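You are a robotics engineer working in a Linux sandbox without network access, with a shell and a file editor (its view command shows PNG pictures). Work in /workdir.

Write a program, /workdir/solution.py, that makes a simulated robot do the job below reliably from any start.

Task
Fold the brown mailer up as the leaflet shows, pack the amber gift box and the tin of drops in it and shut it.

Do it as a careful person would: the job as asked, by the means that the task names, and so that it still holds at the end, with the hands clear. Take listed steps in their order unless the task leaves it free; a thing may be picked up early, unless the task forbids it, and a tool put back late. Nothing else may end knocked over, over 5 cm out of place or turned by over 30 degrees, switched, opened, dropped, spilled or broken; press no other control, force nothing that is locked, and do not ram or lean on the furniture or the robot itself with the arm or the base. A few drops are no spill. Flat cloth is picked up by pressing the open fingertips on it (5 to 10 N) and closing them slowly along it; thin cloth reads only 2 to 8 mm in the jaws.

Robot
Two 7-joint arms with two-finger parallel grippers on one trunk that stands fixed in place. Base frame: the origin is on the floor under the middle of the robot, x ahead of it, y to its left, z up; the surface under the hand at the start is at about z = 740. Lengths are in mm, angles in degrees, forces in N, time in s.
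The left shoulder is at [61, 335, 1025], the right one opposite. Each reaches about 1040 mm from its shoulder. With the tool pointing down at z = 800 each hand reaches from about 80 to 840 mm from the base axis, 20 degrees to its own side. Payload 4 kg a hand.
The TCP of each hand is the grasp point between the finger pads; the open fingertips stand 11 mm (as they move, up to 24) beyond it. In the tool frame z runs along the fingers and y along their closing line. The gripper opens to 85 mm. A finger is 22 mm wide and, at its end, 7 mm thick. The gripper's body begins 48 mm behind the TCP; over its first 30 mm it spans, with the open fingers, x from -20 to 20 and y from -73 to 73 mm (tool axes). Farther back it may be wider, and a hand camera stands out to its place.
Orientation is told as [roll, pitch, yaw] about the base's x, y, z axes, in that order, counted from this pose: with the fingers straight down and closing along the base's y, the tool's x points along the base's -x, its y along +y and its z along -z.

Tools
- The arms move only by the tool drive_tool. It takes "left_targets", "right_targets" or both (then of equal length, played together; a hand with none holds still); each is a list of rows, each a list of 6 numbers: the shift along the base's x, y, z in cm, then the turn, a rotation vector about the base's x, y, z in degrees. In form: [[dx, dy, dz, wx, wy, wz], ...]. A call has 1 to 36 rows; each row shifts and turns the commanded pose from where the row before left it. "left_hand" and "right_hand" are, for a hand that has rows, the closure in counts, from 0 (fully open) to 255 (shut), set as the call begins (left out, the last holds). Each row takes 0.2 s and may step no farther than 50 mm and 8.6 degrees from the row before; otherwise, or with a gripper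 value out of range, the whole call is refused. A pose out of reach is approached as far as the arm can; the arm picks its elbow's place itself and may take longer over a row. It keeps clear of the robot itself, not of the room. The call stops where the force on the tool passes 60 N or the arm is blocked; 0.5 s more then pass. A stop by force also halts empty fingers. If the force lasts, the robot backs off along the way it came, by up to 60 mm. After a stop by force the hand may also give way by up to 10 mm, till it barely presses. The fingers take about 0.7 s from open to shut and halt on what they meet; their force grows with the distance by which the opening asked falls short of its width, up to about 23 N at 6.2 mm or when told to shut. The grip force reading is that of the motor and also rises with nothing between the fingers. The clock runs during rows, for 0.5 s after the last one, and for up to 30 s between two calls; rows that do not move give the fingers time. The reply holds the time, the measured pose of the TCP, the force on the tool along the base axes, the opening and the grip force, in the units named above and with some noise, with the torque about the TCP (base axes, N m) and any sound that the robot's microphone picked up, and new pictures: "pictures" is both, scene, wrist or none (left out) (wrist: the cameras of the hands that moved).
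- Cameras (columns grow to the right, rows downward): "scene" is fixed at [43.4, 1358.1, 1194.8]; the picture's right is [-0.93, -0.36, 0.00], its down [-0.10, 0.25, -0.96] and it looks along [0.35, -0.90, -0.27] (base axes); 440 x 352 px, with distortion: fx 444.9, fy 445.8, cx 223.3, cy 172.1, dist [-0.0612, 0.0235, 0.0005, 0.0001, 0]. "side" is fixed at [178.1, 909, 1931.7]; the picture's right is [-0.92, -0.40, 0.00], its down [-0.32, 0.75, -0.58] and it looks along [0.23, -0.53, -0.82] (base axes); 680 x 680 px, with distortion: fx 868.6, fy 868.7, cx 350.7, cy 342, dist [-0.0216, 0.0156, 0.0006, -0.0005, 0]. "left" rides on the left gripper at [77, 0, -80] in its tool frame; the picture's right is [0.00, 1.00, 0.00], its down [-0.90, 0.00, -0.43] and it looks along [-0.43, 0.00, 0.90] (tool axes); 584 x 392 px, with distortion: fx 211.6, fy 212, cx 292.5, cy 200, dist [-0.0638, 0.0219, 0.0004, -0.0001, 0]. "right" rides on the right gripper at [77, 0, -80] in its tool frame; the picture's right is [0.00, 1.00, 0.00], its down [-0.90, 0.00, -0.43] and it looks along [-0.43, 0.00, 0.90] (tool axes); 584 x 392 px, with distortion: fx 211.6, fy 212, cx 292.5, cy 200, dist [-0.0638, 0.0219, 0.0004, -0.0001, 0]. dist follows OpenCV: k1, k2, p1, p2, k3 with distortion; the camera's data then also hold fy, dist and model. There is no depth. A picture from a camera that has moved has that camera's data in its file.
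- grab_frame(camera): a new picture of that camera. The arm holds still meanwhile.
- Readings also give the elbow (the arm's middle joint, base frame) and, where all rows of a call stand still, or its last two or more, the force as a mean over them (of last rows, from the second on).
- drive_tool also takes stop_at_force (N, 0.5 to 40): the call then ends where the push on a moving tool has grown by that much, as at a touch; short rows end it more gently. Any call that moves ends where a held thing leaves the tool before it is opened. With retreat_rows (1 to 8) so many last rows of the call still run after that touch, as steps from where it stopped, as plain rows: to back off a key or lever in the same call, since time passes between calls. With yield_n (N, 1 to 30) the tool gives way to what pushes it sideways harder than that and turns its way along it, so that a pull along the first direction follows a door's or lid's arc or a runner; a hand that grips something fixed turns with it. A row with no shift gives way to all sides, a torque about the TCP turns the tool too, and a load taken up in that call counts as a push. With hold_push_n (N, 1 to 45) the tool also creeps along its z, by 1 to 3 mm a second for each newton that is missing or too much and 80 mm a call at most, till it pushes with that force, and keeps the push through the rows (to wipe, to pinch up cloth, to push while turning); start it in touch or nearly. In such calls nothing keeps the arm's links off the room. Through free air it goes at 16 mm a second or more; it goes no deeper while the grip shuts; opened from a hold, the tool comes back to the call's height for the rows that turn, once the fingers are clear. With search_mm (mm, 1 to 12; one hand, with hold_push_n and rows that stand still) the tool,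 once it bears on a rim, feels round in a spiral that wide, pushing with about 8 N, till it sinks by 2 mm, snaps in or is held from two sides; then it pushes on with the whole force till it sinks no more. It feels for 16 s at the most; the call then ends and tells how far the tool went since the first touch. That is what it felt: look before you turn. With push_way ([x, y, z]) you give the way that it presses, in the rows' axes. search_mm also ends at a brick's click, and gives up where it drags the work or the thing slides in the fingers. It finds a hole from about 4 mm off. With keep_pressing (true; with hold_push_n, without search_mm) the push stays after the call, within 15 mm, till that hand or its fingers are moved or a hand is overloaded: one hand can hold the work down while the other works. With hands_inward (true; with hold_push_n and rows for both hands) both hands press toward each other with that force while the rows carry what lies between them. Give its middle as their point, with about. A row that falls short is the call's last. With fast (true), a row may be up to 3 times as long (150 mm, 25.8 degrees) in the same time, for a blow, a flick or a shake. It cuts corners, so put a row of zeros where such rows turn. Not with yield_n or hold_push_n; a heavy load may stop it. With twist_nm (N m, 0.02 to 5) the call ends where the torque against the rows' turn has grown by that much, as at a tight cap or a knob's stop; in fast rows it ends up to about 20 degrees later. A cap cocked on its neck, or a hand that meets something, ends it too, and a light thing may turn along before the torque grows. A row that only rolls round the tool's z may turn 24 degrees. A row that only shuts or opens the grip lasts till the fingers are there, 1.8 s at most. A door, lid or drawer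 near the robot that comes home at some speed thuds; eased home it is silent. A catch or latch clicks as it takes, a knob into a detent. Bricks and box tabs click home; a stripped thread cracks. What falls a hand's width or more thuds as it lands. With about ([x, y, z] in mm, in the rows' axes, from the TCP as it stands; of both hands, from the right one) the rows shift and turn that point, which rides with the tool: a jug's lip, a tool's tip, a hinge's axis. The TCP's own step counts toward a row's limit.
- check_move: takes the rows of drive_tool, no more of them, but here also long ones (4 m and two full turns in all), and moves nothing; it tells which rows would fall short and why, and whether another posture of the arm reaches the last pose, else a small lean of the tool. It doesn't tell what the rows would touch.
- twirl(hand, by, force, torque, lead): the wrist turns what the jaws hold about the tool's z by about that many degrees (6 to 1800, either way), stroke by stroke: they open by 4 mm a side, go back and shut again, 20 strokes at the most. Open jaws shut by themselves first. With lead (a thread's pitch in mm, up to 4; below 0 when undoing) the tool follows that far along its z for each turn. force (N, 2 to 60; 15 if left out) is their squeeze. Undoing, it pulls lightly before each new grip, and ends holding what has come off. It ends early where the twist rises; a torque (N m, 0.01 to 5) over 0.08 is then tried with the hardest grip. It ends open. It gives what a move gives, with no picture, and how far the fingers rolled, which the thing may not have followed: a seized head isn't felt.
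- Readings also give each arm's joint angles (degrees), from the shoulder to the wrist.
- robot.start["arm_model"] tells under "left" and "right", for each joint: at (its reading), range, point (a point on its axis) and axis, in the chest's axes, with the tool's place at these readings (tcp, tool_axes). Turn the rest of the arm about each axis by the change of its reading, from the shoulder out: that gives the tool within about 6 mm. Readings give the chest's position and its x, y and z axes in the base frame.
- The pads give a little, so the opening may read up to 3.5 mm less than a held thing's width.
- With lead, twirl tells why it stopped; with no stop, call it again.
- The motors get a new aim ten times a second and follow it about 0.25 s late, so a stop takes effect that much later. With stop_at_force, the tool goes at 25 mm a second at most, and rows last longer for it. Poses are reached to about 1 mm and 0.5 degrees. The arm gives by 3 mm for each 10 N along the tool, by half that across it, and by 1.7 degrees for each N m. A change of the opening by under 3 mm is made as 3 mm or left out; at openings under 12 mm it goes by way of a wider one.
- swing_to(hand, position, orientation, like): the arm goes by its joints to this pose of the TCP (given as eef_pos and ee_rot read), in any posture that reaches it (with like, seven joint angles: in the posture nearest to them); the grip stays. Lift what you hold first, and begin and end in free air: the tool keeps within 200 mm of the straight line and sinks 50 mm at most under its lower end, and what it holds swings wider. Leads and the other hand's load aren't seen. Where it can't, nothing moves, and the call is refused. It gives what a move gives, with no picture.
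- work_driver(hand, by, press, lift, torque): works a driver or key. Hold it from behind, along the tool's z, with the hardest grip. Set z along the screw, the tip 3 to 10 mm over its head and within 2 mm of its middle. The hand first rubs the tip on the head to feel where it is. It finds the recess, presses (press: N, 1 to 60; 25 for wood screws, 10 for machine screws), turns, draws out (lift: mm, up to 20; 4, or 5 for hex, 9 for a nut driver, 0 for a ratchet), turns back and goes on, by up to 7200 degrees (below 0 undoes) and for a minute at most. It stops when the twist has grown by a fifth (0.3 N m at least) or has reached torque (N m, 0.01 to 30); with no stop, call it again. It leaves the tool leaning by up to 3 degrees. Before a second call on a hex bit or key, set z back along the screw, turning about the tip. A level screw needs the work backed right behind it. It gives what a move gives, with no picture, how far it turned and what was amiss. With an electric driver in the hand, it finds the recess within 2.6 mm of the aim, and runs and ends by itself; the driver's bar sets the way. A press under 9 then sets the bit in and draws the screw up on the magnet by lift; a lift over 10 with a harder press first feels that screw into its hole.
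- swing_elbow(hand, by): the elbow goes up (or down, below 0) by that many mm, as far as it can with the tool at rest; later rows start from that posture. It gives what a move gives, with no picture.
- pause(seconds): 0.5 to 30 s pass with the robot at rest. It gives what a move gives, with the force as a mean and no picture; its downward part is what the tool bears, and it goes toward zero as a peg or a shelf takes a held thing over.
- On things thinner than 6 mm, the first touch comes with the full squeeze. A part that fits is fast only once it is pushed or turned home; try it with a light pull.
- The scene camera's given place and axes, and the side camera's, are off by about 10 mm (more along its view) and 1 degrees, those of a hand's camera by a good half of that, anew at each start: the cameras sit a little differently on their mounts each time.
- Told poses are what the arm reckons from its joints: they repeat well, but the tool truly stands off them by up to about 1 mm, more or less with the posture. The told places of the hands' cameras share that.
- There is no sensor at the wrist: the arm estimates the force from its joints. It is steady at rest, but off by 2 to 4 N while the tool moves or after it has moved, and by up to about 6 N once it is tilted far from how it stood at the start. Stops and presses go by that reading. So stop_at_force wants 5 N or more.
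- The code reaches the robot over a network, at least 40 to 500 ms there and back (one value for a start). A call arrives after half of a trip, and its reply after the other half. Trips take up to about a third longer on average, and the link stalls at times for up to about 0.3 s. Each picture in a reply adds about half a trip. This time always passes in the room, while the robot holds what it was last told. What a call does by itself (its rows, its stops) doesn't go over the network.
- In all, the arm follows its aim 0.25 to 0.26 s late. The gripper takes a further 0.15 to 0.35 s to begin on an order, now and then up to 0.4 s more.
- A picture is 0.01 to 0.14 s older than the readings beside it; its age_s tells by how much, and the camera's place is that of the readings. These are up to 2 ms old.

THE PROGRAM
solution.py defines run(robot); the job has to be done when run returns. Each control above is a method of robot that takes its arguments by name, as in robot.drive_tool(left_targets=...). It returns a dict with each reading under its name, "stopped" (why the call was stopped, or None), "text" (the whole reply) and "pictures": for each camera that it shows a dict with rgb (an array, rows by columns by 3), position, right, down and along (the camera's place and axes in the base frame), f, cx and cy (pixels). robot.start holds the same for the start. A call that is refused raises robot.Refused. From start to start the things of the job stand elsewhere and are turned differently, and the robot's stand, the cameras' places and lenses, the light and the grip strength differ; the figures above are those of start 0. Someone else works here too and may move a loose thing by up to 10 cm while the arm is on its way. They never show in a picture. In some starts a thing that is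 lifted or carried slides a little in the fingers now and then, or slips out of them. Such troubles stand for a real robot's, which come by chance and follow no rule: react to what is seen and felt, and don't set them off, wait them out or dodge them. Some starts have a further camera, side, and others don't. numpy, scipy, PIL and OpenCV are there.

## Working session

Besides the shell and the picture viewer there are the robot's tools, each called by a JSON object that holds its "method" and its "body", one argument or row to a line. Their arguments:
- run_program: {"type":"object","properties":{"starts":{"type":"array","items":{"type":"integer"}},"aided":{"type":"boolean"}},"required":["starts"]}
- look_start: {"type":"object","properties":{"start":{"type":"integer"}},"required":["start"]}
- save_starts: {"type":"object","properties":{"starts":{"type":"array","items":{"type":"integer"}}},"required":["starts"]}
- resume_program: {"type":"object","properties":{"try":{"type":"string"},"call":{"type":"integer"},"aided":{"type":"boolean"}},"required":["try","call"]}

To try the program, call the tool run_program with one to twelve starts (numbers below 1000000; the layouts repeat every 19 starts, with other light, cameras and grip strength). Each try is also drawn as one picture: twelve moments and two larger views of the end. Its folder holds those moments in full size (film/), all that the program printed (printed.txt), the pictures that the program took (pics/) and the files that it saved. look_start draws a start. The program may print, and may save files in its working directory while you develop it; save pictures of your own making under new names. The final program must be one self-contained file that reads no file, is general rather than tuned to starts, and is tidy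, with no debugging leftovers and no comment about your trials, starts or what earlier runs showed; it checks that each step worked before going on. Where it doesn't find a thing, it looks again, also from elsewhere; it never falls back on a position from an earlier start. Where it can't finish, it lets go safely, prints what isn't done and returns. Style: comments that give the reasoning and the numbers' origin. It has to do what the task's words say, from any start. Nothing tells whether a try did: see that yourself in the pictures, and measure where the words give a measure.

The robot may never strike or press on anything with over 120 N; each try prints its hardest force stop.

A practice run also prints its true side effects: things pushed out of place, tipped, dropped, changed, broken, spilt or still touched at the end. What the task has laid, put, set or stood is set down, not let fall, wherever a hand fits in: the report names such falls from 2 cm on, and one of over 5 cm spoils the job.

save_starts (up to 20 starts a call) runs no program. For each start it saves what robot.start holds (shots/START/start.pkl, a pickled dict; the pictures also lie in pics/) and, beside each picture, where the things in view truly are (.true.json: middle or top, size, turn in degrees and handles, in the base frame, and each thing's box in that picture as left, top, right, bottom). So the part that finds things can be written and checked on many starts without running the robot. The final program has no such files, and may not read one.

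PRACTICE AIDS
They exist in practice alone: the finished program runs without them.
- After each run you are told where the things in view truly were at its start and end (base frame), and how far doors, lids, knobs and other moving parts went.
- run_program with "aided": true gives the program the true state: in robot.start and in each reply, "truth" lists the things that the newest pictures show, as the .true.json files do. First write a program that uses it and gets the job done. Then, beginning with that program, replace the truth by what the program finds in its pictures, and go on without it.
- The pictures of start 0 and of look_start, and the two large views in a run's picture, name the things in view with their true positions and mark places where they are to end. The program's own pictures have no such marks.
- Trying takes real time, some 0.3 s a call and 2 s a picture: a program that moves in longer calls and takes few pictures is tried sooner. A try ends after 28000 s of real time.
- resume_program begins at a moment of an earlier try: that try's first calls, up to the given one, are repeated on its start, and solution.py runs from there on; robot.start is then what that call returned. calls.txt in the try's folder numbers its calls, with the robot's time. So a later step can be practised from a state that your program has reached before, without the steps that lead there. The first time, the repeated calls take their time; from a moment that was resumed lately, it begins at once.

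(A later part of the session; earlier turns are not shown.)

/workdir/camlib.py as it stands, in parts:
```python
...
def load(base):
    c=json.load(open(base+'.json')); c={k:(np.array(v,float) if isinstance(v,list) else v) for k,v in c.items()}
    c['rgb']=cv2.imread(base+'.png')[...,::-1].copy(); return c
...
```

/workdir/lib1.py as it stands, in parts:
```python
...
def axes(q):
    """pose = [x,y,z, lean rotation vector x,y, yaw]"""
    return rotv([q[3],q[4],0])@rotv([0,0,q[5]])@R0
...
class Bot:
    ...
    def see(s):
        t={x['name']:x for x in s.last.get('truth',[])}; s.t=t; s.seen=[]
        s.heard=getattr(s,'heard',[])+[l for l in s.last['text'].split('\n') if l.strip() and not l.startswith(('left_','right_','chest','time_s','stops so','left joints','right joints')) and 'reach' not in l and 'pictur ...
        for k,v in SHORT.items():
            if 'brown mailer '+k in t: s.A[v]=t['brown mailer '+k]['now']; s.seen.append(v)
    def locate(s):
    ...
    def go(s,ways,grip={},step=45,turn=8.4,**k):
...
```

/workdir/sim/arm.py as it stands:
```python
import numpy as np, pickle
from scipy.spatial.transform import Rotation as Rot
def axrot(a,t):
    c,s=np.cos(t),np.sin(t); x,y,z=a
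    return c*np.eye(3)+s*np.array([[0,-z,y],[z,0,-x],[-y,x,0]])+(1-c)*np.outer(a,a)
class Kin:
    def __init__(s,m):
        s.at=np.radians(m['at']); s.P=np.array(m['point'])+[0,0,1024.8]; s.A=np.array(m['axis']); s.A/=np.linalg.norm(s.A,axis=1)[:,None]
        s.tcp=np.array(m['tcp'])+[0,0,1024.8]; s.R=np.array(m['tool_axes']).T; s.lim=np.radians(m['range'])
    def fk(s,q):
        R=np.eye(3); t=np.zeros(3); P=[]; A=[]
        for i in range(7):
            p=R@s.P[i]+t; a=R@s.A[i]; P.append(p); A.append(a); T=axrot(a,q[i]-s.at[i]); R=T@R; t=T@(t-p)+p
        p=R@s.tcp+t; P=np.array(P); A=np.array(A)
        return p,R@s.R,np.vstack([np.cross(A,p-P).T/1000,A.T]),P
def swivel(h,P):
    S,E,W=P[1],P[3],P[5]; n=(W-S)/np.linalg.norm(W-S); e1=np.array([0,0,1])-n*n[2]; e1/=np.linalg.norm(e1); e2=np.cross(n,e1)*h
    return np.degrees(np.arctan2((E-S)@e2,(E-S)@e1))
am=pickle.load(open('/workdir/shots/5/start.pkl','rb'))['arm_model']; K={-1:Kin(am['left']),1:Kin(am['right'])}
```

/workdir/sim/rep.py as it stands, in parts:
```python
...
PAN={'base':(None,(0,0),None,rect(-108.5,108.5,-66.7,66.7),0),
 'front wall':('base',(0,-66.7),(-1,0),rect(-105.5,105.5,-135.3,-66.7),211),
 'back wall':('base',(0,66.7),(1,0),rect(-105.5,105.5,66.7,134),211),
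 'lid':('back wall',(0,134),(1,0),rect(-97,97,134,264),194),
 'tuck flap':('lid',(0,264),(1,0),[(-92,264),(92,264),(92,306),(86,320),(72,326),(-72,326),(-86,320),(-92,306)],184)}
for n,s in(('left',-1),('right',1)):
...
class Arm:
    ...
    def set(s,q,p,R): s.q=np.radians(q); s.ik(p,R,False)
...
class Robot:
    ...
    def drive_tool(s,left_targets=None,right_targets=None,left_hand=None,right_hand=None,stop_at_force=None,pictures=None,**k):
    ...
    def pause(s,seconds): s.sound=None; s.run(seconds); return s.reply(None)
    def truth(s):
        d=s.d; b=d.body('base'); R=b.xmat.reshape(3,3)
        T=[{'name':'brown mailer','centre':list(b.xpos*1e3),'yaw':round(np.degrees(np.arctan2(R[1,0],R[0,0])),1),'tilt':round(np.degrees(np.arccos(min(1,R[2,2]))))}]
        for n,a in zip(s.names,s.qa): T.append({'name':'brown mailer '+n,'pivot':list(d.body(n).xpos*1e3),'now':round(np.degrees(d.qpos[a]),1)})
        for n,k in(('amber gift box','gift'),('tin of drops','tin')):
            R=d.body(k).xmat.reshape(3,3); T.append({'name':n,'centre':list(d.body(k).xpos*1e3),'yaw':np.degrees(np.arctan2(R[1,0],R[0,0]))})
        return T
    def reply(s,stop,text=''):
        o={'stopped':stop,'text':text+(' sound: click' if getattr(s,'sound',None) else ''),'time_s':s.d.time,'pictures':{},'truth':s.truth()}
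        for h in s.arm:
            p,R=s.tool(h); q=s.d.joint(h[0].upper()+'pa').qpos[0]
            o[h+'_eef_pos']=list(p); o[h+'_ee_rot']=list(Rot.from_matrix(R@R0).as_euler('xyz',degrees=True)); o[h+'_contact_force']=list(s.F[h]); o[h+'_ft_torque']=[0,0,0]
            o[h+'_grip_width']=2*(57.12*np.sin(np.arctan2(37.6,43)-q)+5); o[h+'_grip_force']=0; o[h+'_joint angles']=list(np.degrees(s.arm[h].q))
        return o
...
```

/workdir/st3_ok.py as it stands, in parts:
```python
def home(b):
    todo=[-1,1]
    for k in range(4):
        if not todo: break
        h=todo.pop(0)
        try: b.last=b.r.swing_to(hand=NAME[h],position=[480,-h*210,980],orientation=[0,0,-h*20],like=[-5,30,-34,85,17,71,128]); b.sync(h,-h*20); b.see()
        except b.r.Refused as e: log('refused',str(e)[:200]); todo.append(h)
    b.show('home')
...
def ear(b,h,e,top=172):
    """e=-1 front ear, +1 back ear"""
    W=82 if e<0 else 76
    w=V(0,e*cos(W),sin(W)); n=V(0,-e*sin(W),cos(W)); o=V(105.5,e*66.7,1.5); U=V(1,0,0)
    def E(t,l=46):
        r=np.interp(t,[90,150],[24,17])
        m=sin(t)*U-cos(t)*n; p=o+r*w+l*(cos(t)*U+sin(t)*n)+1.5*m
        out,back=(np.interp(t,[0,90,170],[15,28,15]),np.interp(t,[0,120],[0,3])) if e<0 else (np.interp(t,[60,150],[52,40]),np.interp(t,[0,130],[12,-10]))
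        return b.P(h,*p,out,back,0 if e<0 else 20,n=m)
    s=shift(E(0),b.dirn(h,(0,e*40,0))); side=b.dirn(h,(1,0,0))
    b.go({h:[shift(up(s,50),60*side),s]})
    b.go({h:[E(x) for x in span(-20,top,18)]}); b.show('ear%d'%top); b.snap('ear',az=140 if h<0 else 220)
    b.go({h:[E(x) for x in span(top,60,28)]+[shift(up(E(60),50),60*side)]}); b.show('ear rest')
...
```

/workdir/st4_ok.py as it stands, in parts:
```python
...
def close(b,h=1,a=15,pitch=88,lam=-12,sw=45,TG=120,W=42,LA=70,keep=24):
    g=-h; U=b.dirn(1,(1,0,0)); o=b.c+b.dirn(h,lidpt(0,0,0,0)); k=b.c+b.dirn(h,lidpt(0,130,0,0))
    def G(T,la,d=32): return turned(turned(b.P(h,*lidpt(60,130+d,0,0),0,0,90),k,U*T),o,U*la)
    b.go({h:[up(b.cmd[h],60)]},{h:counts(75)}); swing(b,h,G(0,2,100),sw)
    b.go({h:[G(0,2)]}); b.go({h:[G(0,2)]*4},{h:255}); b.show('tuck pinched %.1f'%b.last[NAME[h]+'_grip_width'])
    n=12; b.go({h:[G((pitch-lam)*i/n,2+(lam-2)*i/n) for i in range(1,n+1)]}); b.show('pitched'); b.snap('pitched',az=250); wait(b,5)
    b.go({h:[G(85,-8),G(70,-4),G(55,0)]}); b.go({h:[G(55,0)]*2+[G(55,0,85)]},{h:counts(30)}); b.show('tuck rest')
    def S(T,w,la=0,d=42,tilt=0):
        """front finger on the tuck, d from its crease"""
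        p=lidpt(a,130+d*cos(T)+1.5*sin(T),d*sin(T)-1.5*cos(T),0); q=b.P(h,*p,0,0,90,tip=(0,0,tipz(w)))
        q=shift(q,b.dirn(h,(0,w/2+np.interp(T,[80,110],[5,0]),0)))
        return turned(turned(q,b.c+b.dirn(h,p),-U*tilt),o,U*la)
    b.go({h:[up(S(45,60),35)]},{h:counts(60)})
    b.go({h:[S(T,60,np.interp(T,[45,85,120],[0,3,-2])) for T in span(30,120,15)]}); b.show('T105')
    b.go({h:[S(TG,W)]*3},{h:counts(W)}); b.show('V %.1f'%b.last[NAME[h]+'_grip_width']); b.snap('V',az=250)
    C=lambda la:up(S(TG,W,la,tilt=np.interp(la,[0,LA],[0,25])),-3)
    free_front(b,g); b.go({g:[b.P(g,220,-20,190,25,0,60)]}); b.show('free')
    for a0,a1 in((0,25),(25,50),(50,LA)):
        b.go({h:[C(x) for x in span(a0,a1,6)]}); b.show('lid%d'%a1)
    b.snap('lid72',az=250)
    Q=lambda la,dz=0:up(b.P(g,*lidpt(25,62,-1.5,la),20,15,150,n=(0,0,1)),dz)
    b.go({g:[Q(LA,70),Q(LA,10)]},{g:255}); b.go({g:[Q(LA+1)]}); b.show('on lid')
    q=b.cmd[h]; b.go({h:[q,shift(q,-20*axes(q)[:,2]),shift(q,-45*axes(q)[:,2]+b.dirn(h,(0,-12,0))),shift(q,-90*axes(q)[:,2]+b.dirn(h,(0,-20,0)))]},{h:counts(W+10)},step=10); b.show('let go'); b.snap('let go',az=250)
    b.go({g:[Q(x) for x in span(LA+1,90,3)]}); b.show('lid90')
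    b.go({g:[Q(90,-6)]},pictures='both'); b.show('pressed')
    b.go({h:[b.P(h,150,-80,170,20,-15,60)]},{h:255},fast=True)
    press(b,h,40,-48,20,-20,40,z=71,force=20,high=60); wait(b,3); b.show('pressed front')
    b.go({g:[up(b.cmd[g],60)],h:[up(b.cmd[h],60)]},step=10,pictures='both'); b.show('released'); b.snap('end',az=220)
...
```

View /tmp/m.png

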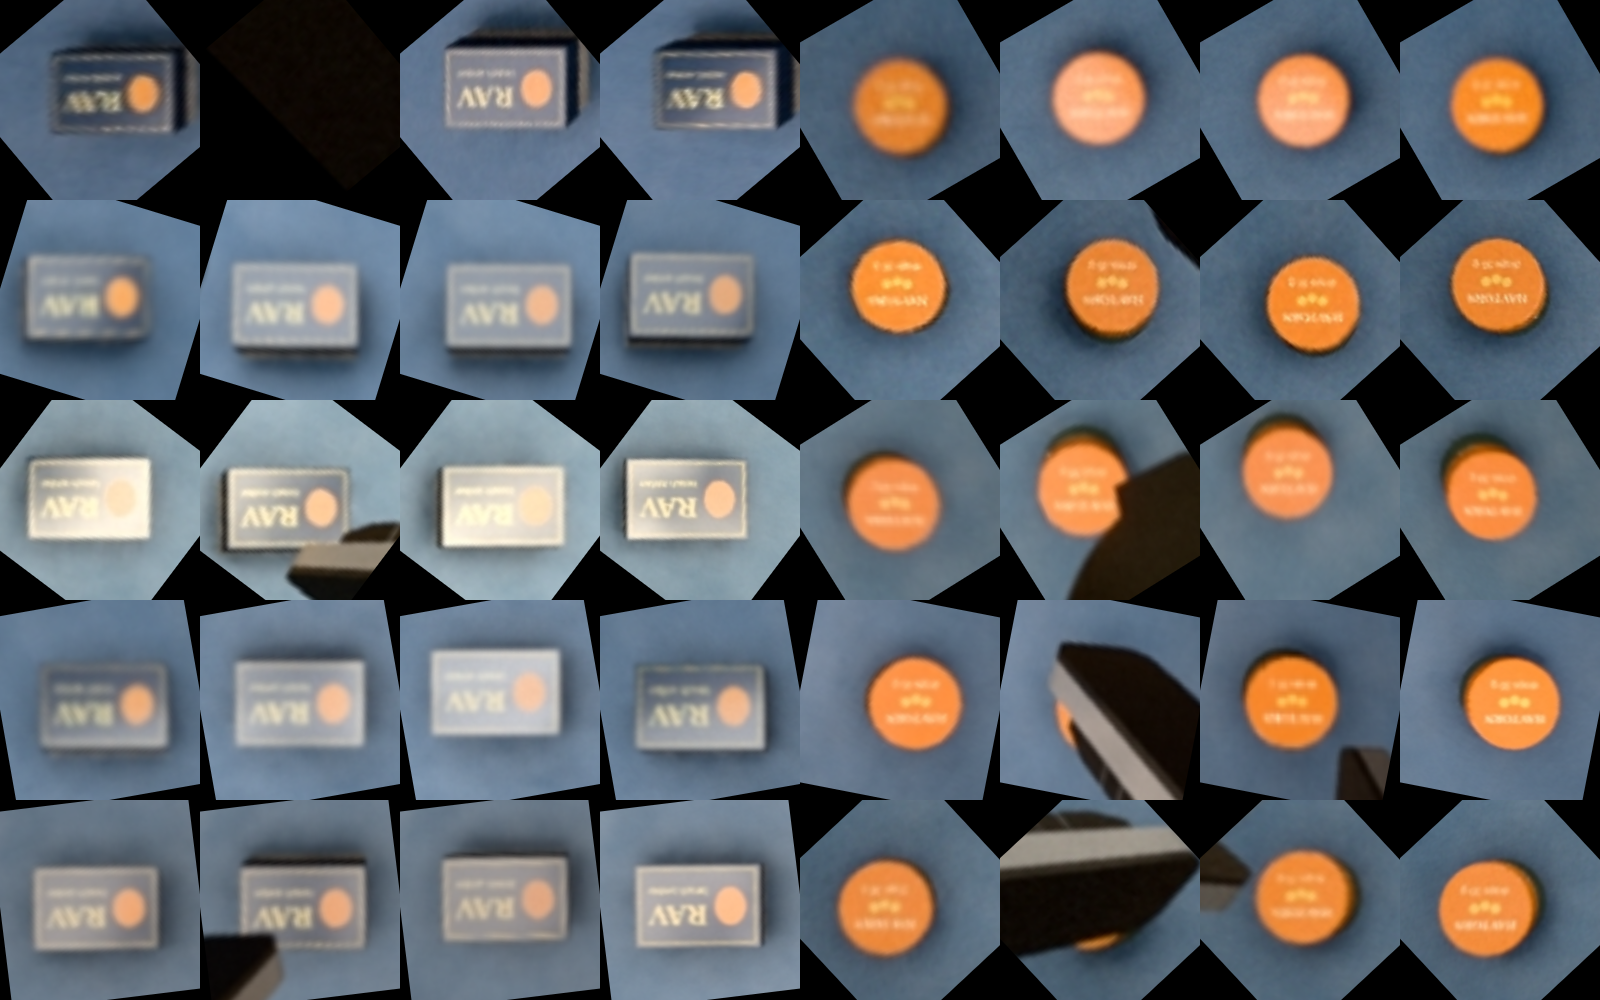

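```bash
cd /workdir/fin; cat > p1.py <<'E'
"""Fold a die-cut mailer, pack the gift box and the tin in it, and shut it.

Lengths are in mm, angles in degrees. The hands are numbered by the side of the mailer that they
work on: -1 left, +1 right. Places on the mailer are given from the middle of its base: u to the
right (or a, outward on a hand's own side), v toward the lid, z up from the table.

The card springs back by about 40 % of a fold, so each panel that has to stand on its own is first
creased far beyond square. The hand cameras find the mailer by its outline against the blue table;
every step starts from a fresh look and is checked by the next one, by the jaws or by the tabs' click.
"""
import copy
import re

import cv2
import numpy as np
from scipy.spatial.transform import Rotation

LEFT, RIGHT = -1, 1
NAME = {LEFT: 'left', RIGHT: 'right'}
TABLE = 740.0


class Failed(Exception):
    """A step did not work; the message says what was seen or felt."""


def vec(*parts):
    return np.array(parts, float)


def unit(v):
    return v / np.maximum(1e-9, np.linalg.norm(v, axis=-1, keepdims=True))


def sin(angle):
    return np.sin(np.radians(angle))


def cos(angle):
    return np.cos(np.radians(angle))


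def rot(*turn):
    """Matrix of a rotation vector."""
    return Rotation.from_rotvec(turn, degrees=True).as_matrix()


def wrap(angle):
    return (angle + 180) % 360 - 180


def span(start, end, step=8):
    """Even steps from start (left out) to end."""
    return np.linspace(start, end, max(1, int(np.ceil(abs(end - start) / step))) + 1)[1:]


# ---------------------------------------------------------------------------------- the mailer
# The die cut, as measured on the flat blank. The creases lie in the middle of the 3 mm board.
HALF_BOARD = 1.5
HALF_LENGTH, HALF_WIDTH = 108.5, 66.7     # creases round the base
EAR_CREASE, WING_CREASE = 105.5, 97.0     # from the middle line
LID_HEIGHT, LID_WIDTH = 68.8, 130.0       # the lid's crease over the table; from it to the tuck's
SIDE_FLAP = 139.5                         # outer wall, wall top and inner wall, unfolded


def die_cut():
    """panel: (parent, a point on its crease, the crease's direction, outline), parents first."""
    def both_ways(half):
        return half + [(-u, v) for u, v in reversed(half)]

    panels = {
        'base': (None, (0, 0), (1, 0), both_ways([(108.5, -66.7), (108.5, 66.7)])),
        'front': ('base', (0, -66.7), (-1, 0), both_ways([(105.5, -135.3), (105.5, -66.7)])),
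        'back': ('base', (0, 66.7), (1, 0), both_ways([(105.5, 66.7), (105.5, 134)])),
        'lid': ('back', (0, 134), (1, 0), both_ways([(97, 134), (97, 264)])),
        'tuck': ('lid', (0, 264), (1, 0), both_ways([(92, 264), (92, 306), (86, 320), (72, 326)]))}
    ear = [(105.5, 69.5), (163, 69.5), (167, 73), (167, 116), (145, 129), (105.5, 132.5)]
    inner = [(183.1, 63), (248, 60), (248, 48), (251, 46), (251, 24), (248, 22)]
    wing = [(97, 258), (156, 238), (156, 191), (140, 167), (125, 150), (110, 139), (97, 136)]
    for h in NAME:
        for name, parent, outline in (
                ('front ear', 'front', [(a, -v) for a, v in ear]),
                ('back ear', 'back', ear),
                ('outer', 'base', [(108.5, -67), (176.5, -67), (176.5, 67), (108.5, 67)]),
                ('top', ('outer', h), [(176.5, -64), (183.1, -64), (183.1, 64), (176.5, 64)]),
                ('inner', ('top', h), inner + [(a, -v) for a, v in reversed(inner)]),
                ('wing', 'lid', wing)):
            panels[name, h] = (parent, (h * outline[0][0], 0), (0, -h), [(h * a, v) for a, v in outline])
    return panels


def rim_points(panels):
    """Points about 7 mm apart along all outlines: places, directions and their panel's number."""
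    places, directions, owners = [], [], []
    for number, panel in enumerate(panels.values()):
        corners = [vec(u, v, HALF_BOARD) for u, v in panel[3]]
        for p, q in zip(corners, corners[1:] + corners[:1]):
            count = max(1, round(np.linalg.norm(q - p) / 7))
            places += [p + (q - p) * (i + 0.5) / count for i in range(count)]
            directions += [unit(q - p)] * count
            owners += [number] * count
    return np.array(places), np.array(directions), np.array(owners)


PANELS = die_cut()
RIM, RIM_DIRECTION, RIM_OWNER = rim_points(PANELS)


class Mailer:
    """Where the mailer lies (turn 0: lid away from the robot) and how far each crease is folded."""

    def __init__(self, x, y, turn=0.0):
        self.x, self.y, self.turn = x, y, turn
        self.fold = dict.fromkeys(PANELS, 0.0)

    def moved(self, x, y, turn):
        other = copy.deepcopy(self)
        other.x, other.y, other.turn = x, y, turn
        return other

    def way(self, h, a, v, z):
        """A direction on side h, in the base frame."""
        return rot(0, 0, self.turn - 90) @ vec(h * a, v, z)

    def at(self, h, a, v, z):
        return vec(self.x, self.y, TABLE) + self.way(h, a, v, z)

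    def rims(self):
        """The outline points in the base frame, with their directions and their panels' normals."""
        frames = {None: (rot(0, 0, self.turn - 90), vec(self.x, self.y, TABLE))}
        for name, (parent, point, axis, _) in PANELS.items():
            outer, origin = frames[parent]
            turn, pivot = rot(*vec(*axis, 0) * self.fold[name]), vec(*point, HALF_BOARD)
            frames[name] = (outer @ turn, origin + outer @ (pivot - turn @ pivot))
        turns, origins = (np.array([frames[name][i] for name in PANELS])[RIM_OWNER] for i in (0, 1))
        return (np.einsum('nij,nj->ni', turns, RIM) + origins,
                np.einsum('nij,nj->ni', turns, RIM_DIRECTION), turns[:, :, 2])


# -------------------------------------------------------------------------------------- seeing
def sample(image, pixels):
    """Bilinear look-up of an array of pixels; zero outside the picture."""
    return cv2.remap(image, pixels.astype(np.float32), None, cv2.INTER_LINEAR)


def ground(x0, x1, y0, y1, step, z):
    """A level grid of points; rows run along x, columns along y."""
    return np.stack(np.meshgrid(np.arange(x0, x1, step), np.arange(y0, y1, step), [z], indexing='ij'), -1)[:, :, 0]


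class View:
    """A hand camera's picture without its distortion, sorted into card, table and the rest.

    mount is that camera's error: a turn (3), a shift (3), and how many pixels its blur adds to card.
    """

    def __init__(self, picture, mount):
        self.mount = mount
        self.position = np.array(picture['position'], float)
        self.axes = np.array([picture[k] for k in ('right', 'down', 'along')], float)
        self.focus, self.middle = vec(picture['f'], picture['fy']), vec(picture['cx'], picture['cy'])
        lens = np.array([[self.focus[0], 0, self.middle[0]], [0, self.focus[1], self.middle[1]], [0, 0, 1]])
        rgb = cv2.undistort(np.asarray(picture['rgb'], np.float32), lens, np.array(picture['dist'], float))
        self.red, self.green, self.blue = cv2.split(cv2.GaussianBlur(rgb, (0, 0), 0.7))
        self.warmth = self.red - self.blue
        # Card is warm and the table cool under any colour cast; the gripper is too dark to be either.
        hue = self.warmth / (self.red + self.blue + 20)
        self.card = ((hue > 0.12) & (self.red > 60)).astype(np.float32)
        self.table = ((hue < -0.02) & (self.blue > 35)).astype(np.float32)
        self.votes = self.card - self.table

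    def pixel(self, points):
        local = ((points - self.position) @ self.axes.T - self.mount[3:6]) @ rot(*self.mount[:3])
        return local[..., :2] / np.maximum(local[..., 2:], 10) * self.focus + self.middle

    def confine(self, room):
        """Only what has the free table behind it may vote: wall, floor and leaflet are brown too."""
        rows, columns = np.indices(self.votes.shape)
        rays = np.dstack([(np.dstack([columns, rows]) - self.middle) / self.focus, np.ones(rows.shape)]) @ self.axes
        hits = self.position + rays * ((TABLE - self.position[2]) / np.minimum(rays[..., 2:], -1e-3))
        self.votes = (self.card - self.table) * room.holds(hits[..., 0], hits[..., 1], 15)
        return self

    def silhouette(self, mailer):
        points, _, normals = mailer.rims()
        mask = np.zeros(self.card.shape, np.uint8)
        for face in (-HALF_BOARD, 0, HALF_BOARD):
            pixels = np.round(np.clip(self.pixel(points + face * normals), -4000, 4000) * 8).astype(np.int32)
            for number in range(len(PANELS)):
                cv2.fillPoly(mask, [pixels[RIM_OWNER == number]], 1, shift=3)
        return mask.astype(np.float32)

    def edges(self, mailer, reach):
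        """Look across the expected silhouette, reach pixels each way, for a step from card to table.

        Gives the outline points that found one, their outward normals, the pixels where they ought
        to lie, and the number of points that the picture contradicts.
        """
        points, directions, normals = mailer.rims()
        pixels = self.pixel(points)
        across = unit(self.pixel(points + directions) - pixels) @ np.array([[0, 1], [-1, 0]])
        thickness = np.abs(np.sum((self.pixel(points + HALF_BOARD * normals) - pixels) * across, -1))
        which = np.tile(np.arange(len(points)), 2)
        outward = np.vstack([across, -across])
        steps = np.arange(-reach - 4, reach + 5)
        lines = pixels[which, None] + outward[:, None] * (thickness[which, None] + steps)[..., None]
        middle = reach + 4
        exposed = sample(1 - self.silhouette(mailer), lines[:, middle + 2:middle + 5]).min(1) > 0.7
        if not exposed.any():
            return which[exposed], outward[exposed], outward[exposed], 0
        which, outward, lines = which[exposed], outward[exposed], lines[exposed]
        votes = sample(self.votes, lines[:, [middle - 3, middle + 3]])
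        against = np.sum((votes[:, 0] < -0.5) | (votes[:, 1] > 0.5))
        drop = np.maximum(0, -np.gradient(sample(self.warmth, lines), axis=1))
        merit = (drop[:, 3:-3] * (sample(self.card, lines)[:, :-6] > 0.5) * (sample(self.table, lines)[:, 6:] > 0.5)
                 / (1 + (2 * steps[3:-3] / reach) ** 2))
        window = merit.argmax(1)[:, None] + np.arange(1, 6)
        weights = np.take_along_axis(drop, window, 1) + 1e-6
        offset = np.sum(weights * steps[window], 1) / weights.sum(1)
        found = merit.max(1) > 1
        return which[found], outward[found], (pixels[which] + outward * offset[:, None])[found], against


def search(views, mailer, reach, step, turns):
    """Coarse search: the place within reach, and the turn, at which most of the mailer is seen as card."""
    points = mailer.moved(0, 0, 0).rims()[0]
    centres = np.array([points[RIM_OWNER == number].mean(0) for number in range(len(PANELS))])
    points = (0.85 * points + 0.15 * centres[RIM_OWNER])[::5]
    shifts = ground(-reach, reach + 1, -reach, reach + 1, step, 0).reshape(-1, 3) + vec(mailer.x, mailer.y, 0)
    best = []
    for turn in mailer.turn + np.asarray(turns, float):
        placed = shifts[:, None] + points @ rot(0, 0, turn).T
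        votes = sum(sample(0.4 * np.maximum(view.votes, 0) - view.table, view.pixel(placed)).sum(1) for view in views)
        best.append((votes.max(), *shifts[votes.argmax(), :2], wrap(turn)))
    return mailer.moved(*max(best)[1:])


def scan(views, mailer, panel, angles):
    """The fold of a panel, out of angles, at which the silhouette covers most card and least table.

    A panel that shows no difference keeps the fold that was expected.
    """
    trial = copy.deepcopy(mailer)

    def merit(angle):
        trial.fold[panel] = angle
        covered = sum(np.sum(view.silhouette(trial) * view.votes) for view in views)
        return covered - 2 * abs(angle - mailer.fold[panel])

    return max([mailer.fold[panel], *angles], key=merit)


def fit(views, mailer, panels=(), mounts=()):
    """Robust least squares on the silhouette's edges, for the place, the given panels' folds and the
    given cameras' mount errors. Gives the mailer and the share of its silhouette that agrees."""
    mailer = copy.deepcopy(mailer)
    start = np.concatenate([[mailer.x, mailer.y, mailer.turn], [mailer.fold[p] for p in panels], *mounts])
    # The spreads keep what the pictures don't show near what was expected. The mounts' are the robot's data.
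    spread = vec(40, 40, 10, *[6] * len(panels), *[0.6, 0.6, 0.6, 6, 6, 6, 0.5] * len(mounts))

    def misses(values, edges):
        mailer.x, mailer.y, mailer.turn = values[:3]
        mailer.fold.update(zip(panels, values[3:]))
        for mount, part in zip(mounts, values[3 + len(panels):].reshape(-1, 7)):
            mount[:] = part
        points = mailer.rims()[0]
        return np.concatenate([np.sum((view.pixel(points[which]) - aim) * outward, -1) + view.mount[6]
                               for view, (which, outward, aim, _) in zip(views, edges)])

    values = start.copy()
    for reach in (18, 14, 10, 7, 5, 4, 4):
        edges = [view.edges(mailer, reach) for view in views]
        miss = misses(values, edges)
        slopes = np.array([misses(values + 0.1 * e, edges) - miss for e in np.eye(len(values))]).T / 0.1
        change = np.zeros(len(values))
        for _ in range(4):
            weight = 0.25 / (1 + ((miss + slopes @ change) / (reach / 4)) ** 2)
            change = np.linalg.solve(slopes.T * weight @ slopes + np.diag(spread ** -2),
                                     (start - values) / spread ** 2 - slopes.T * weight @ miss)
        values += change
        miss = misses(values, edges)
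    agreeing = np.sum(np.abs(miss) < 2)
    # The added 10 keeps a handful of points from passing for a good match.
    return mailer, agreeing / (agreeing + sum(e[3] for e in edges) + 10)


class Room:
    """The free part of the table: from its near edge to the leaflet's stand, from the windbreak on
    its right to its left edge. It is read from views of the flat blank and the table round it."""

    def __init__(self, views, mailer):
        grid = ground(100, 1200, -1000, 1000, 5, TABLE)
        xs, ys = grid[:, 0, 0], grid[0, :, 1]
        pixels = [view.pixel(grid) for view in views]
        blue = sum(sample(view.table, p) for view, p in zip(views, pixels)) > 0.9
        blue = cv2.morphologyEx(blue.astype(np.uint8), cv2.MORPH_OPEN, np.ones((3, 3)))
        _, parts, sizes, _ = cv2.connectedComponentsWithStats(blue)
        if len(sizes) < 2:
            raise Failed('the table was not seen')
        blue = parts == 1 + sizes[1:, cv2.CC_STAT_AREA].argmax()
        self.near = np.median(xs[blue.argmax(0)][blue.any(0)])
        rows = blue[(xs > self.near + 30) & (xs < self.near + 400)]
        self.right, self.left = np.median(ys[rows.argmax(1)]), np.median(ys[::-1][rows[:, ::-1].argmax(1)])
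        # The stand is the large patch on the table that no view shows blue, other than the blank.
        cover = ~blue & (grid[..., 0] > self.near + 300) & (grid[..., 1] > self.right + 40) & (grid[..., 1] < self.left - 40)
        cover &= sum(sample(np.float32(view.green > 90) * (1 - view.silhouette(mailer)), p)
                     for view, p in zip(views, pixels)) > 1.5
        cover = cv2.morphologyEx(cover.astype(np.uint8), cv2.MORPH_OPEN, np.ones((9, 25)))
        self.far = xs[cover.any(1).argmax()] if cover.any() else xs[blue.any(1)].max()

    def holds(self, x, y, margin):
        return (x > self.near + margin) & (x < self.far - margin) & (y > self.right + margin) & (y < self.left - margin)


class Item:
    """A thing to pack: its width in the jaws, its height, its hand, and its place (a, v) in the mailer."""

    def __init__(self, name, width, height, hand, place, is_round):
        self.name, self.width, self.height = name, width, height
        self.hand, self.place, self.is_round = hand, place, is_round

    def pattern(self, turn, step, background):
        """How warm its top looks from above, with a margin of background round it."""
        x, y = np.moveaxis(ground(-50, 50.1, -50, 50.1, step, 0) @ rot(0, 0, turn), -1, 0)[:2]
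        if self.is_round:
            face = np.where(np.hypot(x, y) < 27, 2.0, background)
            mask = np.hypot(x, y) < 40
        else:
            # Navy, with a light border, an amber oval at one end and lettering at the other.
            beyond = np.maximum(np.abs(x) - 37.5, np.abs(y) - 25)
            face = np.select([beyond > 0, beyond > -3, np.hypot((x - 19) / 9, y / 12) < 1,
                              (np.abs(x + 13) < 17) & (np.abs(y + 5) < 6)], [background, 0.9, 2.0, 0.9], 0.4)
            mask = beyond < 9
        return cv2.GaussianBlur(face.astype(np.float32), (0, 0), 1.5 / step), mask.astype(np.float32)

    def match(self, view, box, step, turns, floor, allowed):
        grid = ground(box[0] - 50, box[1] + 50, box[2] - 50, box[3] + 50, step, TABLE + floor + self.height)
        pixels = view.pixel(grid)
        # On card the tin stands out by its red, not by its warmth.
        top = sample(view.red - view.green if self.is_round else view.warmth, pixels)
        background = (1.0 if self.is_round else 1.6) if floor else 0.0
        best = []
        for turn in [0] if self.is_round else turns:
            face, mask = self.pattern(turn, step, background)
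            score = np.nan_to_num(cv2.matchTemplate(top, face, cv2.TM_CCOEFF_NORMED, mask=mask), posinf=0, neginf=0)
            gain = cv2.matchTemplate(top, face, cv2.TM_CCOEFF, mask=mask) / (mask.sum() * face[mask > 0].var())
            x, y = np.moveaxis(grid[:score.shape[0], :score.shape[1], :2] + 50, -1, 0)
            score *= (gain > 12) * allowed(x, y)
            i = score.argmax()
            best.append((score.flat[i], x.flat[i], y.flat[i], turn))
        return max(best)

    def find(self, views, box, allowed, floor=0):
        """Its place and turn within box (x from, to, y from, to) and where allowed, or None.
        floor is the height of the card that it stands on, if any."""
        best = [(0, 0, 0, 0)]
        for view in views:
            score, x, y, turn = self.match(view, box, 100 / 30, range(0, 360, 15), floor, allowed)
            if score > 0.5:
                best.append(self.match(view, (x - 6, x + 6, y - 6, y + 6), 1, turn + np.arange(-12, 13, 2), floor, allowed))
        self.score, x, y, turn = max(best)
        return vec(x, y, turn) if self.score > (0.8 if self.is_round else 0.62) else None


# Side by side, clear of the wings (a > 92), the tuck's sweep (v < -45) and each other's jaws.
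GIFT_BOX = Item('amber gift box', 50, 22, LEFT, (35, 12), False)
TIN = Item('tin of drops', 54, 20, RIGHT, (36, 20), True)
E
cat > tv1.py <<'E'
import pickle,glob,time
from p1 import *
for f in sorted(glob.glob('/workdir/runs/031*/survey.pkl')):
    S=pickle.load(open(f,'rb')); T={t['name']:t for s in S for t in s['truth']}; t0=time.time()
    M={h:np.zeros(7) for h in NAME}; vs=[View(s['pictures'][NAME[h]],M[h]) for s in S[:3] for h in NAME]
    m=search(vs,Mailer(460,0),275,25,range(0,360,12)); m=search(vs,m,24,8,range(-9,10,3)); t1=time.time()
    m,q0=fit(vs,m,mounts=list(M.values())); t2=time.time(); r=Room(vs,m); t=T['brown mailer']
    tr=vec(*t['centre'][:2],t['yaw']+90); e=lambda m:np.round(wrap(vec(m.x,m.y,m.turn)-tr),1)
    v4=[View(S[3]['pictures'][NAME[h]],M[h]).confine(r) for h in NAME]
    print(f[-13:-11],e(m),'q%.2f'%q0,[(e(a),round(b,2)) for a,b in (fit(v,m) for v in(v4,v4[:1],v4[1:]))],vars(r))
    print('   ',*[np.round(M[h],1) for h in NAME]); t3=time.time(); o=[]
    for it in(GIFT_BOX,TIN):
        t=T[it.name]
        for v in vs[0 if it.hand<0 else 1::2]+vs[1 if it.hand<0 else 0:2]:
            p=it.find([v],(r.near,r.far,r.right,r.left),lambda x,y:r.holds(x,y,30)); o.append('%.2f%s'%(it.score,'' if p is None else np.round(wrap(p-vec(*t['centre'][:2],t['yaw'])))[:2 if it.is_round else 3].astype(int)))
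    print('   ',*o,'t %.1f %.1f %.1f'%(t1-t0,t2-t1,time.time()-t3))
E
python3 tv1.py 2>&1 | sed 's/np.float64//g; s/array//g' | cut -c1-260
```

```text
19 [ 0.6 -1.4 -0.2] q0.98 [(([ 0.2, -1.3, -0.1]), (0.96)), (([ 0.1, -1.6, -0.2]), (0.95)), (([ 0.4, -0.6,  0. ]), (0.91))] {'near': (180.0), 'right': (-545.0), 'left': (745.0), 'far': (765.0)}
    [-0.2 -0.  -0.   1.2  2.2 -4.9  0.2] [-0.4  0.2  0.5 -3.9 -1.9 -0.5 -0.1]
    0.88[  1  -2 179] 0.00 0.90[   2   -2 -179] 0.59 0.96[-3 -1] 0.96[-1  0] 0.97[-2  0] 0.95[-2  0] 0.96[-3 -1] t 1.0 0.2 2.0
29 [-1.4  0.8 -0.2] q0.98 [(([-1. ,  1. , -0.1]), (0.96)), (([-1.1,  2.1, -0.2]), (0.93)), (([-1.1,  0.3, -0.1]), (0.93))] {'near': (235.0), 'right': (-645.0), 'left': (645.0), 'far': (830.0)}
    [-0.6 -0.3 -0.1 -0.   1.9  5.6  0.2] [ 0.2 -0.1  0.1  8.2 -0.3  4.2  0.1]
    0.94[   1    0 -180] 0.92[   1    0 -178] 0.93[   1   -1 -178] 0.59 0.97[-3  1] 0.98[-1  1] 0.98[-2  1] 0.54 0.97[-3  1] t 0.9 0.2 2.1
30 [-0.   0.8  0.3] q0.98 [(([0.3, 1.9, 0.4]), (0.97)), (([0.4, 0.9, 0.3]), (0.92)), (([0.4, 2.6, 0.4]), (0.95))] {'near': (185.0), 'right': (-740.0), 'left': (540.0), 'far': (745.0)}
    [-0.   0.1  0.3  4.5  0.7 -3.3 -0.1] [ 0.3  0.3  0.   6.3  5.7 -7.6  0.1]
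    0.84[   0    0 -180] 0.82[   1   -2 -180] 0.85[   0   -2 -180] 0.59 0.96[-1  4] 0.92[1 5] 0.96[1 5] 0.54 0.96[-1  4] t 0.8 0.2 1.9
31 [ 0.6 -1.1  0.1] q0.98 [(([ 0.5, -1. ,  0.1]), (0.96)), (([-0. , -0.5,  0.1]), (0.93)), (([ 0.8, -1.3,  0.1]), (0.95))] {'near': (235.0), 'right': (-645.0), 'left': (645.0), 'far': (830.0)}
    [-0.3 -0.1 -0.4  0.7 -0.9 13.2  0.3] [ 0.1  0.5 -0.1  3.6 -1.1  0.4  0.1]
    0.94[  -1   -1 -179] 0.96[   0    0 -179] 0.95[   0    0 -179] 0.79[ -7 -38  -1] 0.97[ 1 -2] 0.56 0.97[1 0] 0.56 0.97[ 1 -2] t 0.8 0.2 2.1
37 [ 0.8 -0.9  0.4] q0.93 [(([ 0.5, -0.4,  0.3]), (0.93)), (([ 0.3, -1.9,  0.2]), (0.87)), (([0.3, 0.4, 0.3]), (0.95))] {'near': (285.0), 'right': (-700.0), 'left': (595.0), 'far': (925.0)}
    [-0.2 -0.3  0.3 -1.2  0.3  2.3  0.3] [-0.4  0.5  0.7  1.6 -3.5  2.3  0.3]
    0.96[  -1    0 -179] 0.91[  0   1 178] 0.95[   0    0 -180] 0.67[  -1   -2 -173] 0.97[-1 -1] 0.55 0.96[ 0 -2] 0.59 0.97[-1 -1] t 0.9 0.2 2.1
```

```bash
cd /workdir/fin; cat > p2.py <<'E'


# -------------------------------------------------------------------------------------- moving
# A pose is [x, y, z of the TCP, lean (a level rotation vector, x and y), yaw]. Yaw runs on past 180,
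# so that rows between two poses turn the way that the wrist can.
FINGERS_DOWN = np.diag([-1.0, 1.0, -1.0])
SHUT_TIP = (0, 0, 24)      # the end of the shut fingers in the tool frame; it is 22 by 14 mm
SHUT, OPEN = 0, 85         # openings


def tool_axes(pose):
    return rot(pose[3], pose[4], 0) @ rot(0, 0, pose[5]) @ FINGERS_DOWN


def make_pose(position, turn, near_yaw):
    """The pose for a rotation matrix counted from fingers down, with its yaw closest to near_yaw."""
    lean = unit(np.cross([0, 0, 1], turn[:, 2])) * np.degrees(np.arccos(min(1, turn[2, 2])))
    upright = rot(*-lean) @ turn
    yaw = np.degrees(np.arctan2(upright[1, 0], upright[0, 0]))
    return vec(*position, lean[0], lean[1], near_yaw + wrap(yaw - near_yaw))


def turned(pose, point, turn):
    """A pose after a rigid turn (rotation vector) about a point."""
    matrix = rot(*turn)
    return make_pose(point + matrix @ (pose[:3] - point), matrix @ tool_axes(pose) @ FINGERS_DOWN, pose[5] + turn[2])


def shifted(pose, shift):
    return pose + vec(*shift, 0, 0, 0)


def raised(pose, height):
    return shifted(pose, (0, 0, height))


def drawn_back(pose, distance):
    return shifted(pose, -distance * tool_axes(pose)[:, 2])


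def leaning(position, yaw, lean):
    """A pose whose top leans toward its own camera; at a lean of -25 the camera looks straight down."""
    x, y, _ = rot(0, 0, yaw) @ vec(-lean, 0, 0)
    return vec(*position, -y, x, yaw)


def tip_reach(opening):
    """How far the fingertips stand beyond the TCP: they swing on 57 mm links, from 11 (open) to 24 (shut)."""
    return np.sqrt(57.1 ** 2 - (opening / 2 - 5) ** 2) - 32.9


def posture(h, pose, swivel):
    """Joint angles and elbow for a pose, with the elbow swung outward by swivel from its highest place.
    From the arm model: upper arm 421, forearm 314, wrist centre 310 behind the TCP."""
    axes = tool_axes(pose)
    tool, shoulder, up = axes[:, 2], vec(61, -h * 335, 1025), vec(0, 0, 1)
    to_wrist = pose[:3] - 310 * tool - shoulder
    length, along = min(np.linalg.norm(to_wrist), 733), unit(to_wrist)
    foot = (421 ** 2 - 314 ** 2 + length ** 2) / (2 * length)
    high = unit(up - along * along[2])
    upper = unit(foot * along + np.sqrt(421 ** 2 - foot ** 2) * (cos(swivel) * high + h * sin(swivel) * np.cross(along, high)))
    fore = unit(length * along - 421 * upper)
    hinges = [unit(np.cross(p, q)) for p, q in ((up, upper), (upper, fore), (fore, tool))]

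    def bend(p, q):
        return np.arccos(np.clip(p @ q, -1, 1))

    def roll(p, q, axis):
        return -h * np.arctan2(np.cross(p, q) @ axis, p @ q)

    joints = [h * np.arctan2(upper[1], upper[0]), bend(upper, up), roll(hinges[0], hinges[1], upper), bend(upper, fore),
              roll(hinges[1], hinges[2], fore), bend(fore, tool), roll(np.cross(tool, hinges[2]), axes[:, 0], tool)]
    return np.degrees(joints), shoulder + 421 * upper


class Arms:
    """Drives the hands through absolute poses, and keeps what they felt and heard."""

    def __init__(self, robot):
        self.robot, self.reply = robot, robot.start
        self.aim = {h: vec(0, 0, 0, 0, 0, -90 * h) for h in NAME}
        self.pressing = set()      # hands whose push the robot keeps up by itself
        self.carrying = False
        self.clicks = 0
        self.windbreak = -np.inf   # y of the wall on the right, once it has been seen
        self.sync(*NAME)

    def note(self, reply):
        self.reply = reply
        self.clicks += str(reply.get('heard', '')).count('click')

    def sync(self, *hands):
        """Take the measured pose as the commanded one: true in free air and after a stop."""
        for h in hands:
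            turn = Rotation.from_euler('xyz', self.reply[NAME[h] + '_ee_rot'], degrees=True).as_matrix()
            self.aim[h] = make_pose(self.reply[NAME[h] + '_eef_pos'], turn, self.aim[h][5])

    def opening(self, h):
        return self.reply[NAME[h] + '_grip_width']

    def wait(self, seconds):
        self.note(self.robot.pause(seconds=seconds))

    def steps(self, h, poses, step, turn):
        """The poses from the commanded one on, filled in so that no row is longer than step and turn."""
        steps, last = [], self.aim[h]
        for pose in poses:
            change = pose - last
            count = max(np.linalg.norm(change[:3]) / step, (np.linalg.norm(change[3:5]) + abs(change[5])) / turn)
            steps += list(np.linspace(last, pose, max(1, int(np.ceil(count - 1e-6))) + 1)[1:])
            last = pose
        return steps

    def move(self, ways, jaws=None, step=45, **options):
        """Play each hand's poses (ways), with the openings (jaws) set as they begin."""
        step, turn = (100, 24) if options.get('fast') else (step, 8.4)
        todo = {h: self.steps(h, poses, step, turn) for h, poses in ways.items()}
        self.pressing -= set(ways)
        while any(todo.values()):
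            count = min(36, max(map(len, todo.values())))
            call = {NAME[h] + '_hand': int(np.clip(3 * (85.2 - width), 0, 255)) for h, width in (jaws or {}).items()}
            for h, steps in todo.items():
                poses = [self.aim[h]] + steps[:count]
                poses += poses[-1:] * (count + 1 - len(poses))
                call[NAME[h] + '_targets'] = [
                    [*((q - p)[:3] / 10).tolist(),
                     *Rotation.from_matrix(tool_axes(q) @ tool_axes(p).T).as_rotvec(degrees=True).tolist()]
                    for p, q in zip(poses, poses[1:])]
                self.aim[h] = poses[-1]
            self.note(self.robot.drive_tool(**call, **options))
            stopped = self.reply['stopped'] or ''
            if 'left the tool' in stopped and not self.carrying:
                # Card that slides out between spread fingers ends a call too, and takes the push off
                # both hands: go on from that row, and have a holding hand push again.
                row = re.search(r'row (\d+)', stopped)
                done = int(row.group(1)) if row else count
                rest = {h: todo.get(h, [])[done:] or [self.aim[h]] for h in NAME if h not in self.pressing}
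                self.sync(*rest)
                todo = {h: self.steps(h, poses, step, turn) for h, poses in rest.items()}
            elif stopped:
                self.sync(*NAME)
                raise Failed(stopped)
            elif 'out of reach' in self.reply['text']:
                wanted = dict(self.aim)
                self.sync(*todo)
                if any(np.linalg.norm(wanted[h][:3] - self.aim[h][:3]) > 6 for h in todo):
                    raise Failed('a pose is out of reach')
                return
            else:
                todo = {h: steps[count:] for h, steps in todo.items()}

    def set_jaws(self, h, width, rows=3):
        """Open or shut one hand where it stands. The fingers start up to 0.75 s late and take 0.7 s."""
        self.move({h: [self.aim[h]] * rows}, {h: width})

    def press_down(self, h, force):
        self.move({h: [self.aim[h]] * 6}, hold_push_n=force, push_way=[0, 0, -1], keep_pressing=True)
        self.pressing.add(h)

    def rise(self, h, height):
        self.move({h: [raised(self.aim[h], height)]})
        self.sync(h)

    def swing(self, h, pose, swivel):
        """Go to a pose in a chosen posture. Rows keep the posture that they begin with, so this is
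        what keeps the joints off their stops, and the right elbow off the windbreak, in what follows."""
        while swivel > -40 and posture(h, pose, swivel)[1][1] < self.windbreak + 125:
            swivel -= 5
        angles = Rotation.from_matrix(tool_axes(pose) @ FINGERS_DOWN).as_euler('xyz', degrees=True)
        for change in (0, -15, 10):
            try:
                self.note(self.robot.swing_to(hand=NAME[h], position=pose[:3].tolist(), orientation=angles.tolist(),
                                              like=posture(h, pose, swivel + change)[0].tolist()))
            except self.robot.Refused:
                continue
            self.aim[h] = pose.copy()
            if not self.reply['stopped']:
                return
            self.sync(*NAME)
            break
        raise Failed('the %s arm found no way to its pose' % NAME[h])
E
cat > p3.py <<'E'


# ------------------------------------------------------------------------------------- the job
def on_lid(a, r, depth=0.0, closing=0.0):
    """(a, v, z) of a point r up the lid and depth inside it, with the back wall square and the lid
    closed by that angle."""
    return vec(a, HALF_WIDTH - r * sin(closing) - depth * cos(closing), LID_HEIGHT + r * cos(closing) - depth * sin(closing))


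class Job:
    def __init__(self, robot):
        self.robot, self.arms = robot, Arms(robot)
        self.mounts = {h: np.zeros(7) for h in NAME}
        self.mailer = self.room = self.lane = None
        self.views = []
        self.places = {}       # item: x, y, turn where it was last seen on the table
        self.packed = set()
        self.latched = set()   # sides whose tabs are in their slots
        self.holder = RIGHT    # the hand that holds the mailer down; it lets go last

    # ---- poses

    def pose(self, h, a, v, z, out=0, back=0, spin=0, tip=SHUT_TIP, normal=None):
        """Hand h with the tool point tip at (a, v, z). Its top leans outward and toward the lid by out
        and back; spin 0 puts its camera to the front, 90 inward, 180 to the back. With normal, the
        shut fingers touch a face with that normal by their nearest corner."""
        lean = self.mailer.way(h, out, back, 0)
        pose = vec(0, 0, 0, -lean[1], lean[0], self.mailer.turn - h * spin)
        axes = tool_axes(pose)
        if normal is not None:
            toward = np.clip(-6 * axes.T @ self.mailer.way(h, *normal), -1, 1)
            tip = (11 * toward[0], 6 * toward[1], SHUT_TIP[2])
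        pose[:3] = self.mailer.at(h, a, v, z) - axes @ tip
        return pose

    def behind_wall(self, h, a, side, fold, r, out, back, spin=0, overlap=0):
        """Shut fingers on the outer face of the front (side -1) or back (+1) wall, r from its crease.
        With overlap their flank lies on the wall's edge, and their tip that far under it."""
        v = side * (HALF_WIDTH + r * cos(fold) + HALF_BOARD * sin(fold))
        z = HALF_BOARD + r * sin(fold) - HALF_BOARD * cos(fold)
        if overlap:
            return self.pose(h, a, v, z, out, back, spin, tip=(side * 11, 0, SHUT_TIP[2] - overlap))
        return self.pose(h, a, v, z, out, back, spin, normal=(0, side * sin(fold), -cos(fold)))

    def travel(self, h, a, v, z, jaws):
        """Go through free air without turning the hand, to where a swing is clear of the mailer."""
        self.arms.move({h: [vec(*self.pose(h, a, v, z)[:3], *self.arms.aim[h][3:])]}, {h: jaws}, fast=True)

    def hold_down(self, h, a, v, out, force, high=80, meanwhile=None):
        """Pin the card to the table. Its creases take up to 0.4 N m, far more than its weight gives."""
        def over(z):
            return self.pose(h, a, v, 3 + z, out, normal=(0, 0, 1))

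        self.holder = h
        self.arms.move({h: [over(high), over(14)], **(meanwhile or {})}, {h: SHUT})
        self.arms.move({h: [over(-8)]}, step=11)
        self.arms.press_down(h, force)

    def pinch(self, h, what):
        """Shut the jaws on one thickness of the board."""
        self.arms.set_jaws(h, SHUT, 4)
        if not 1.2 < self.arms.opening(h) < 7:
            raise Failed('the jaws read %.1f mm on the %s' % (self.arms.opening(h), what))

    def let_go(self):
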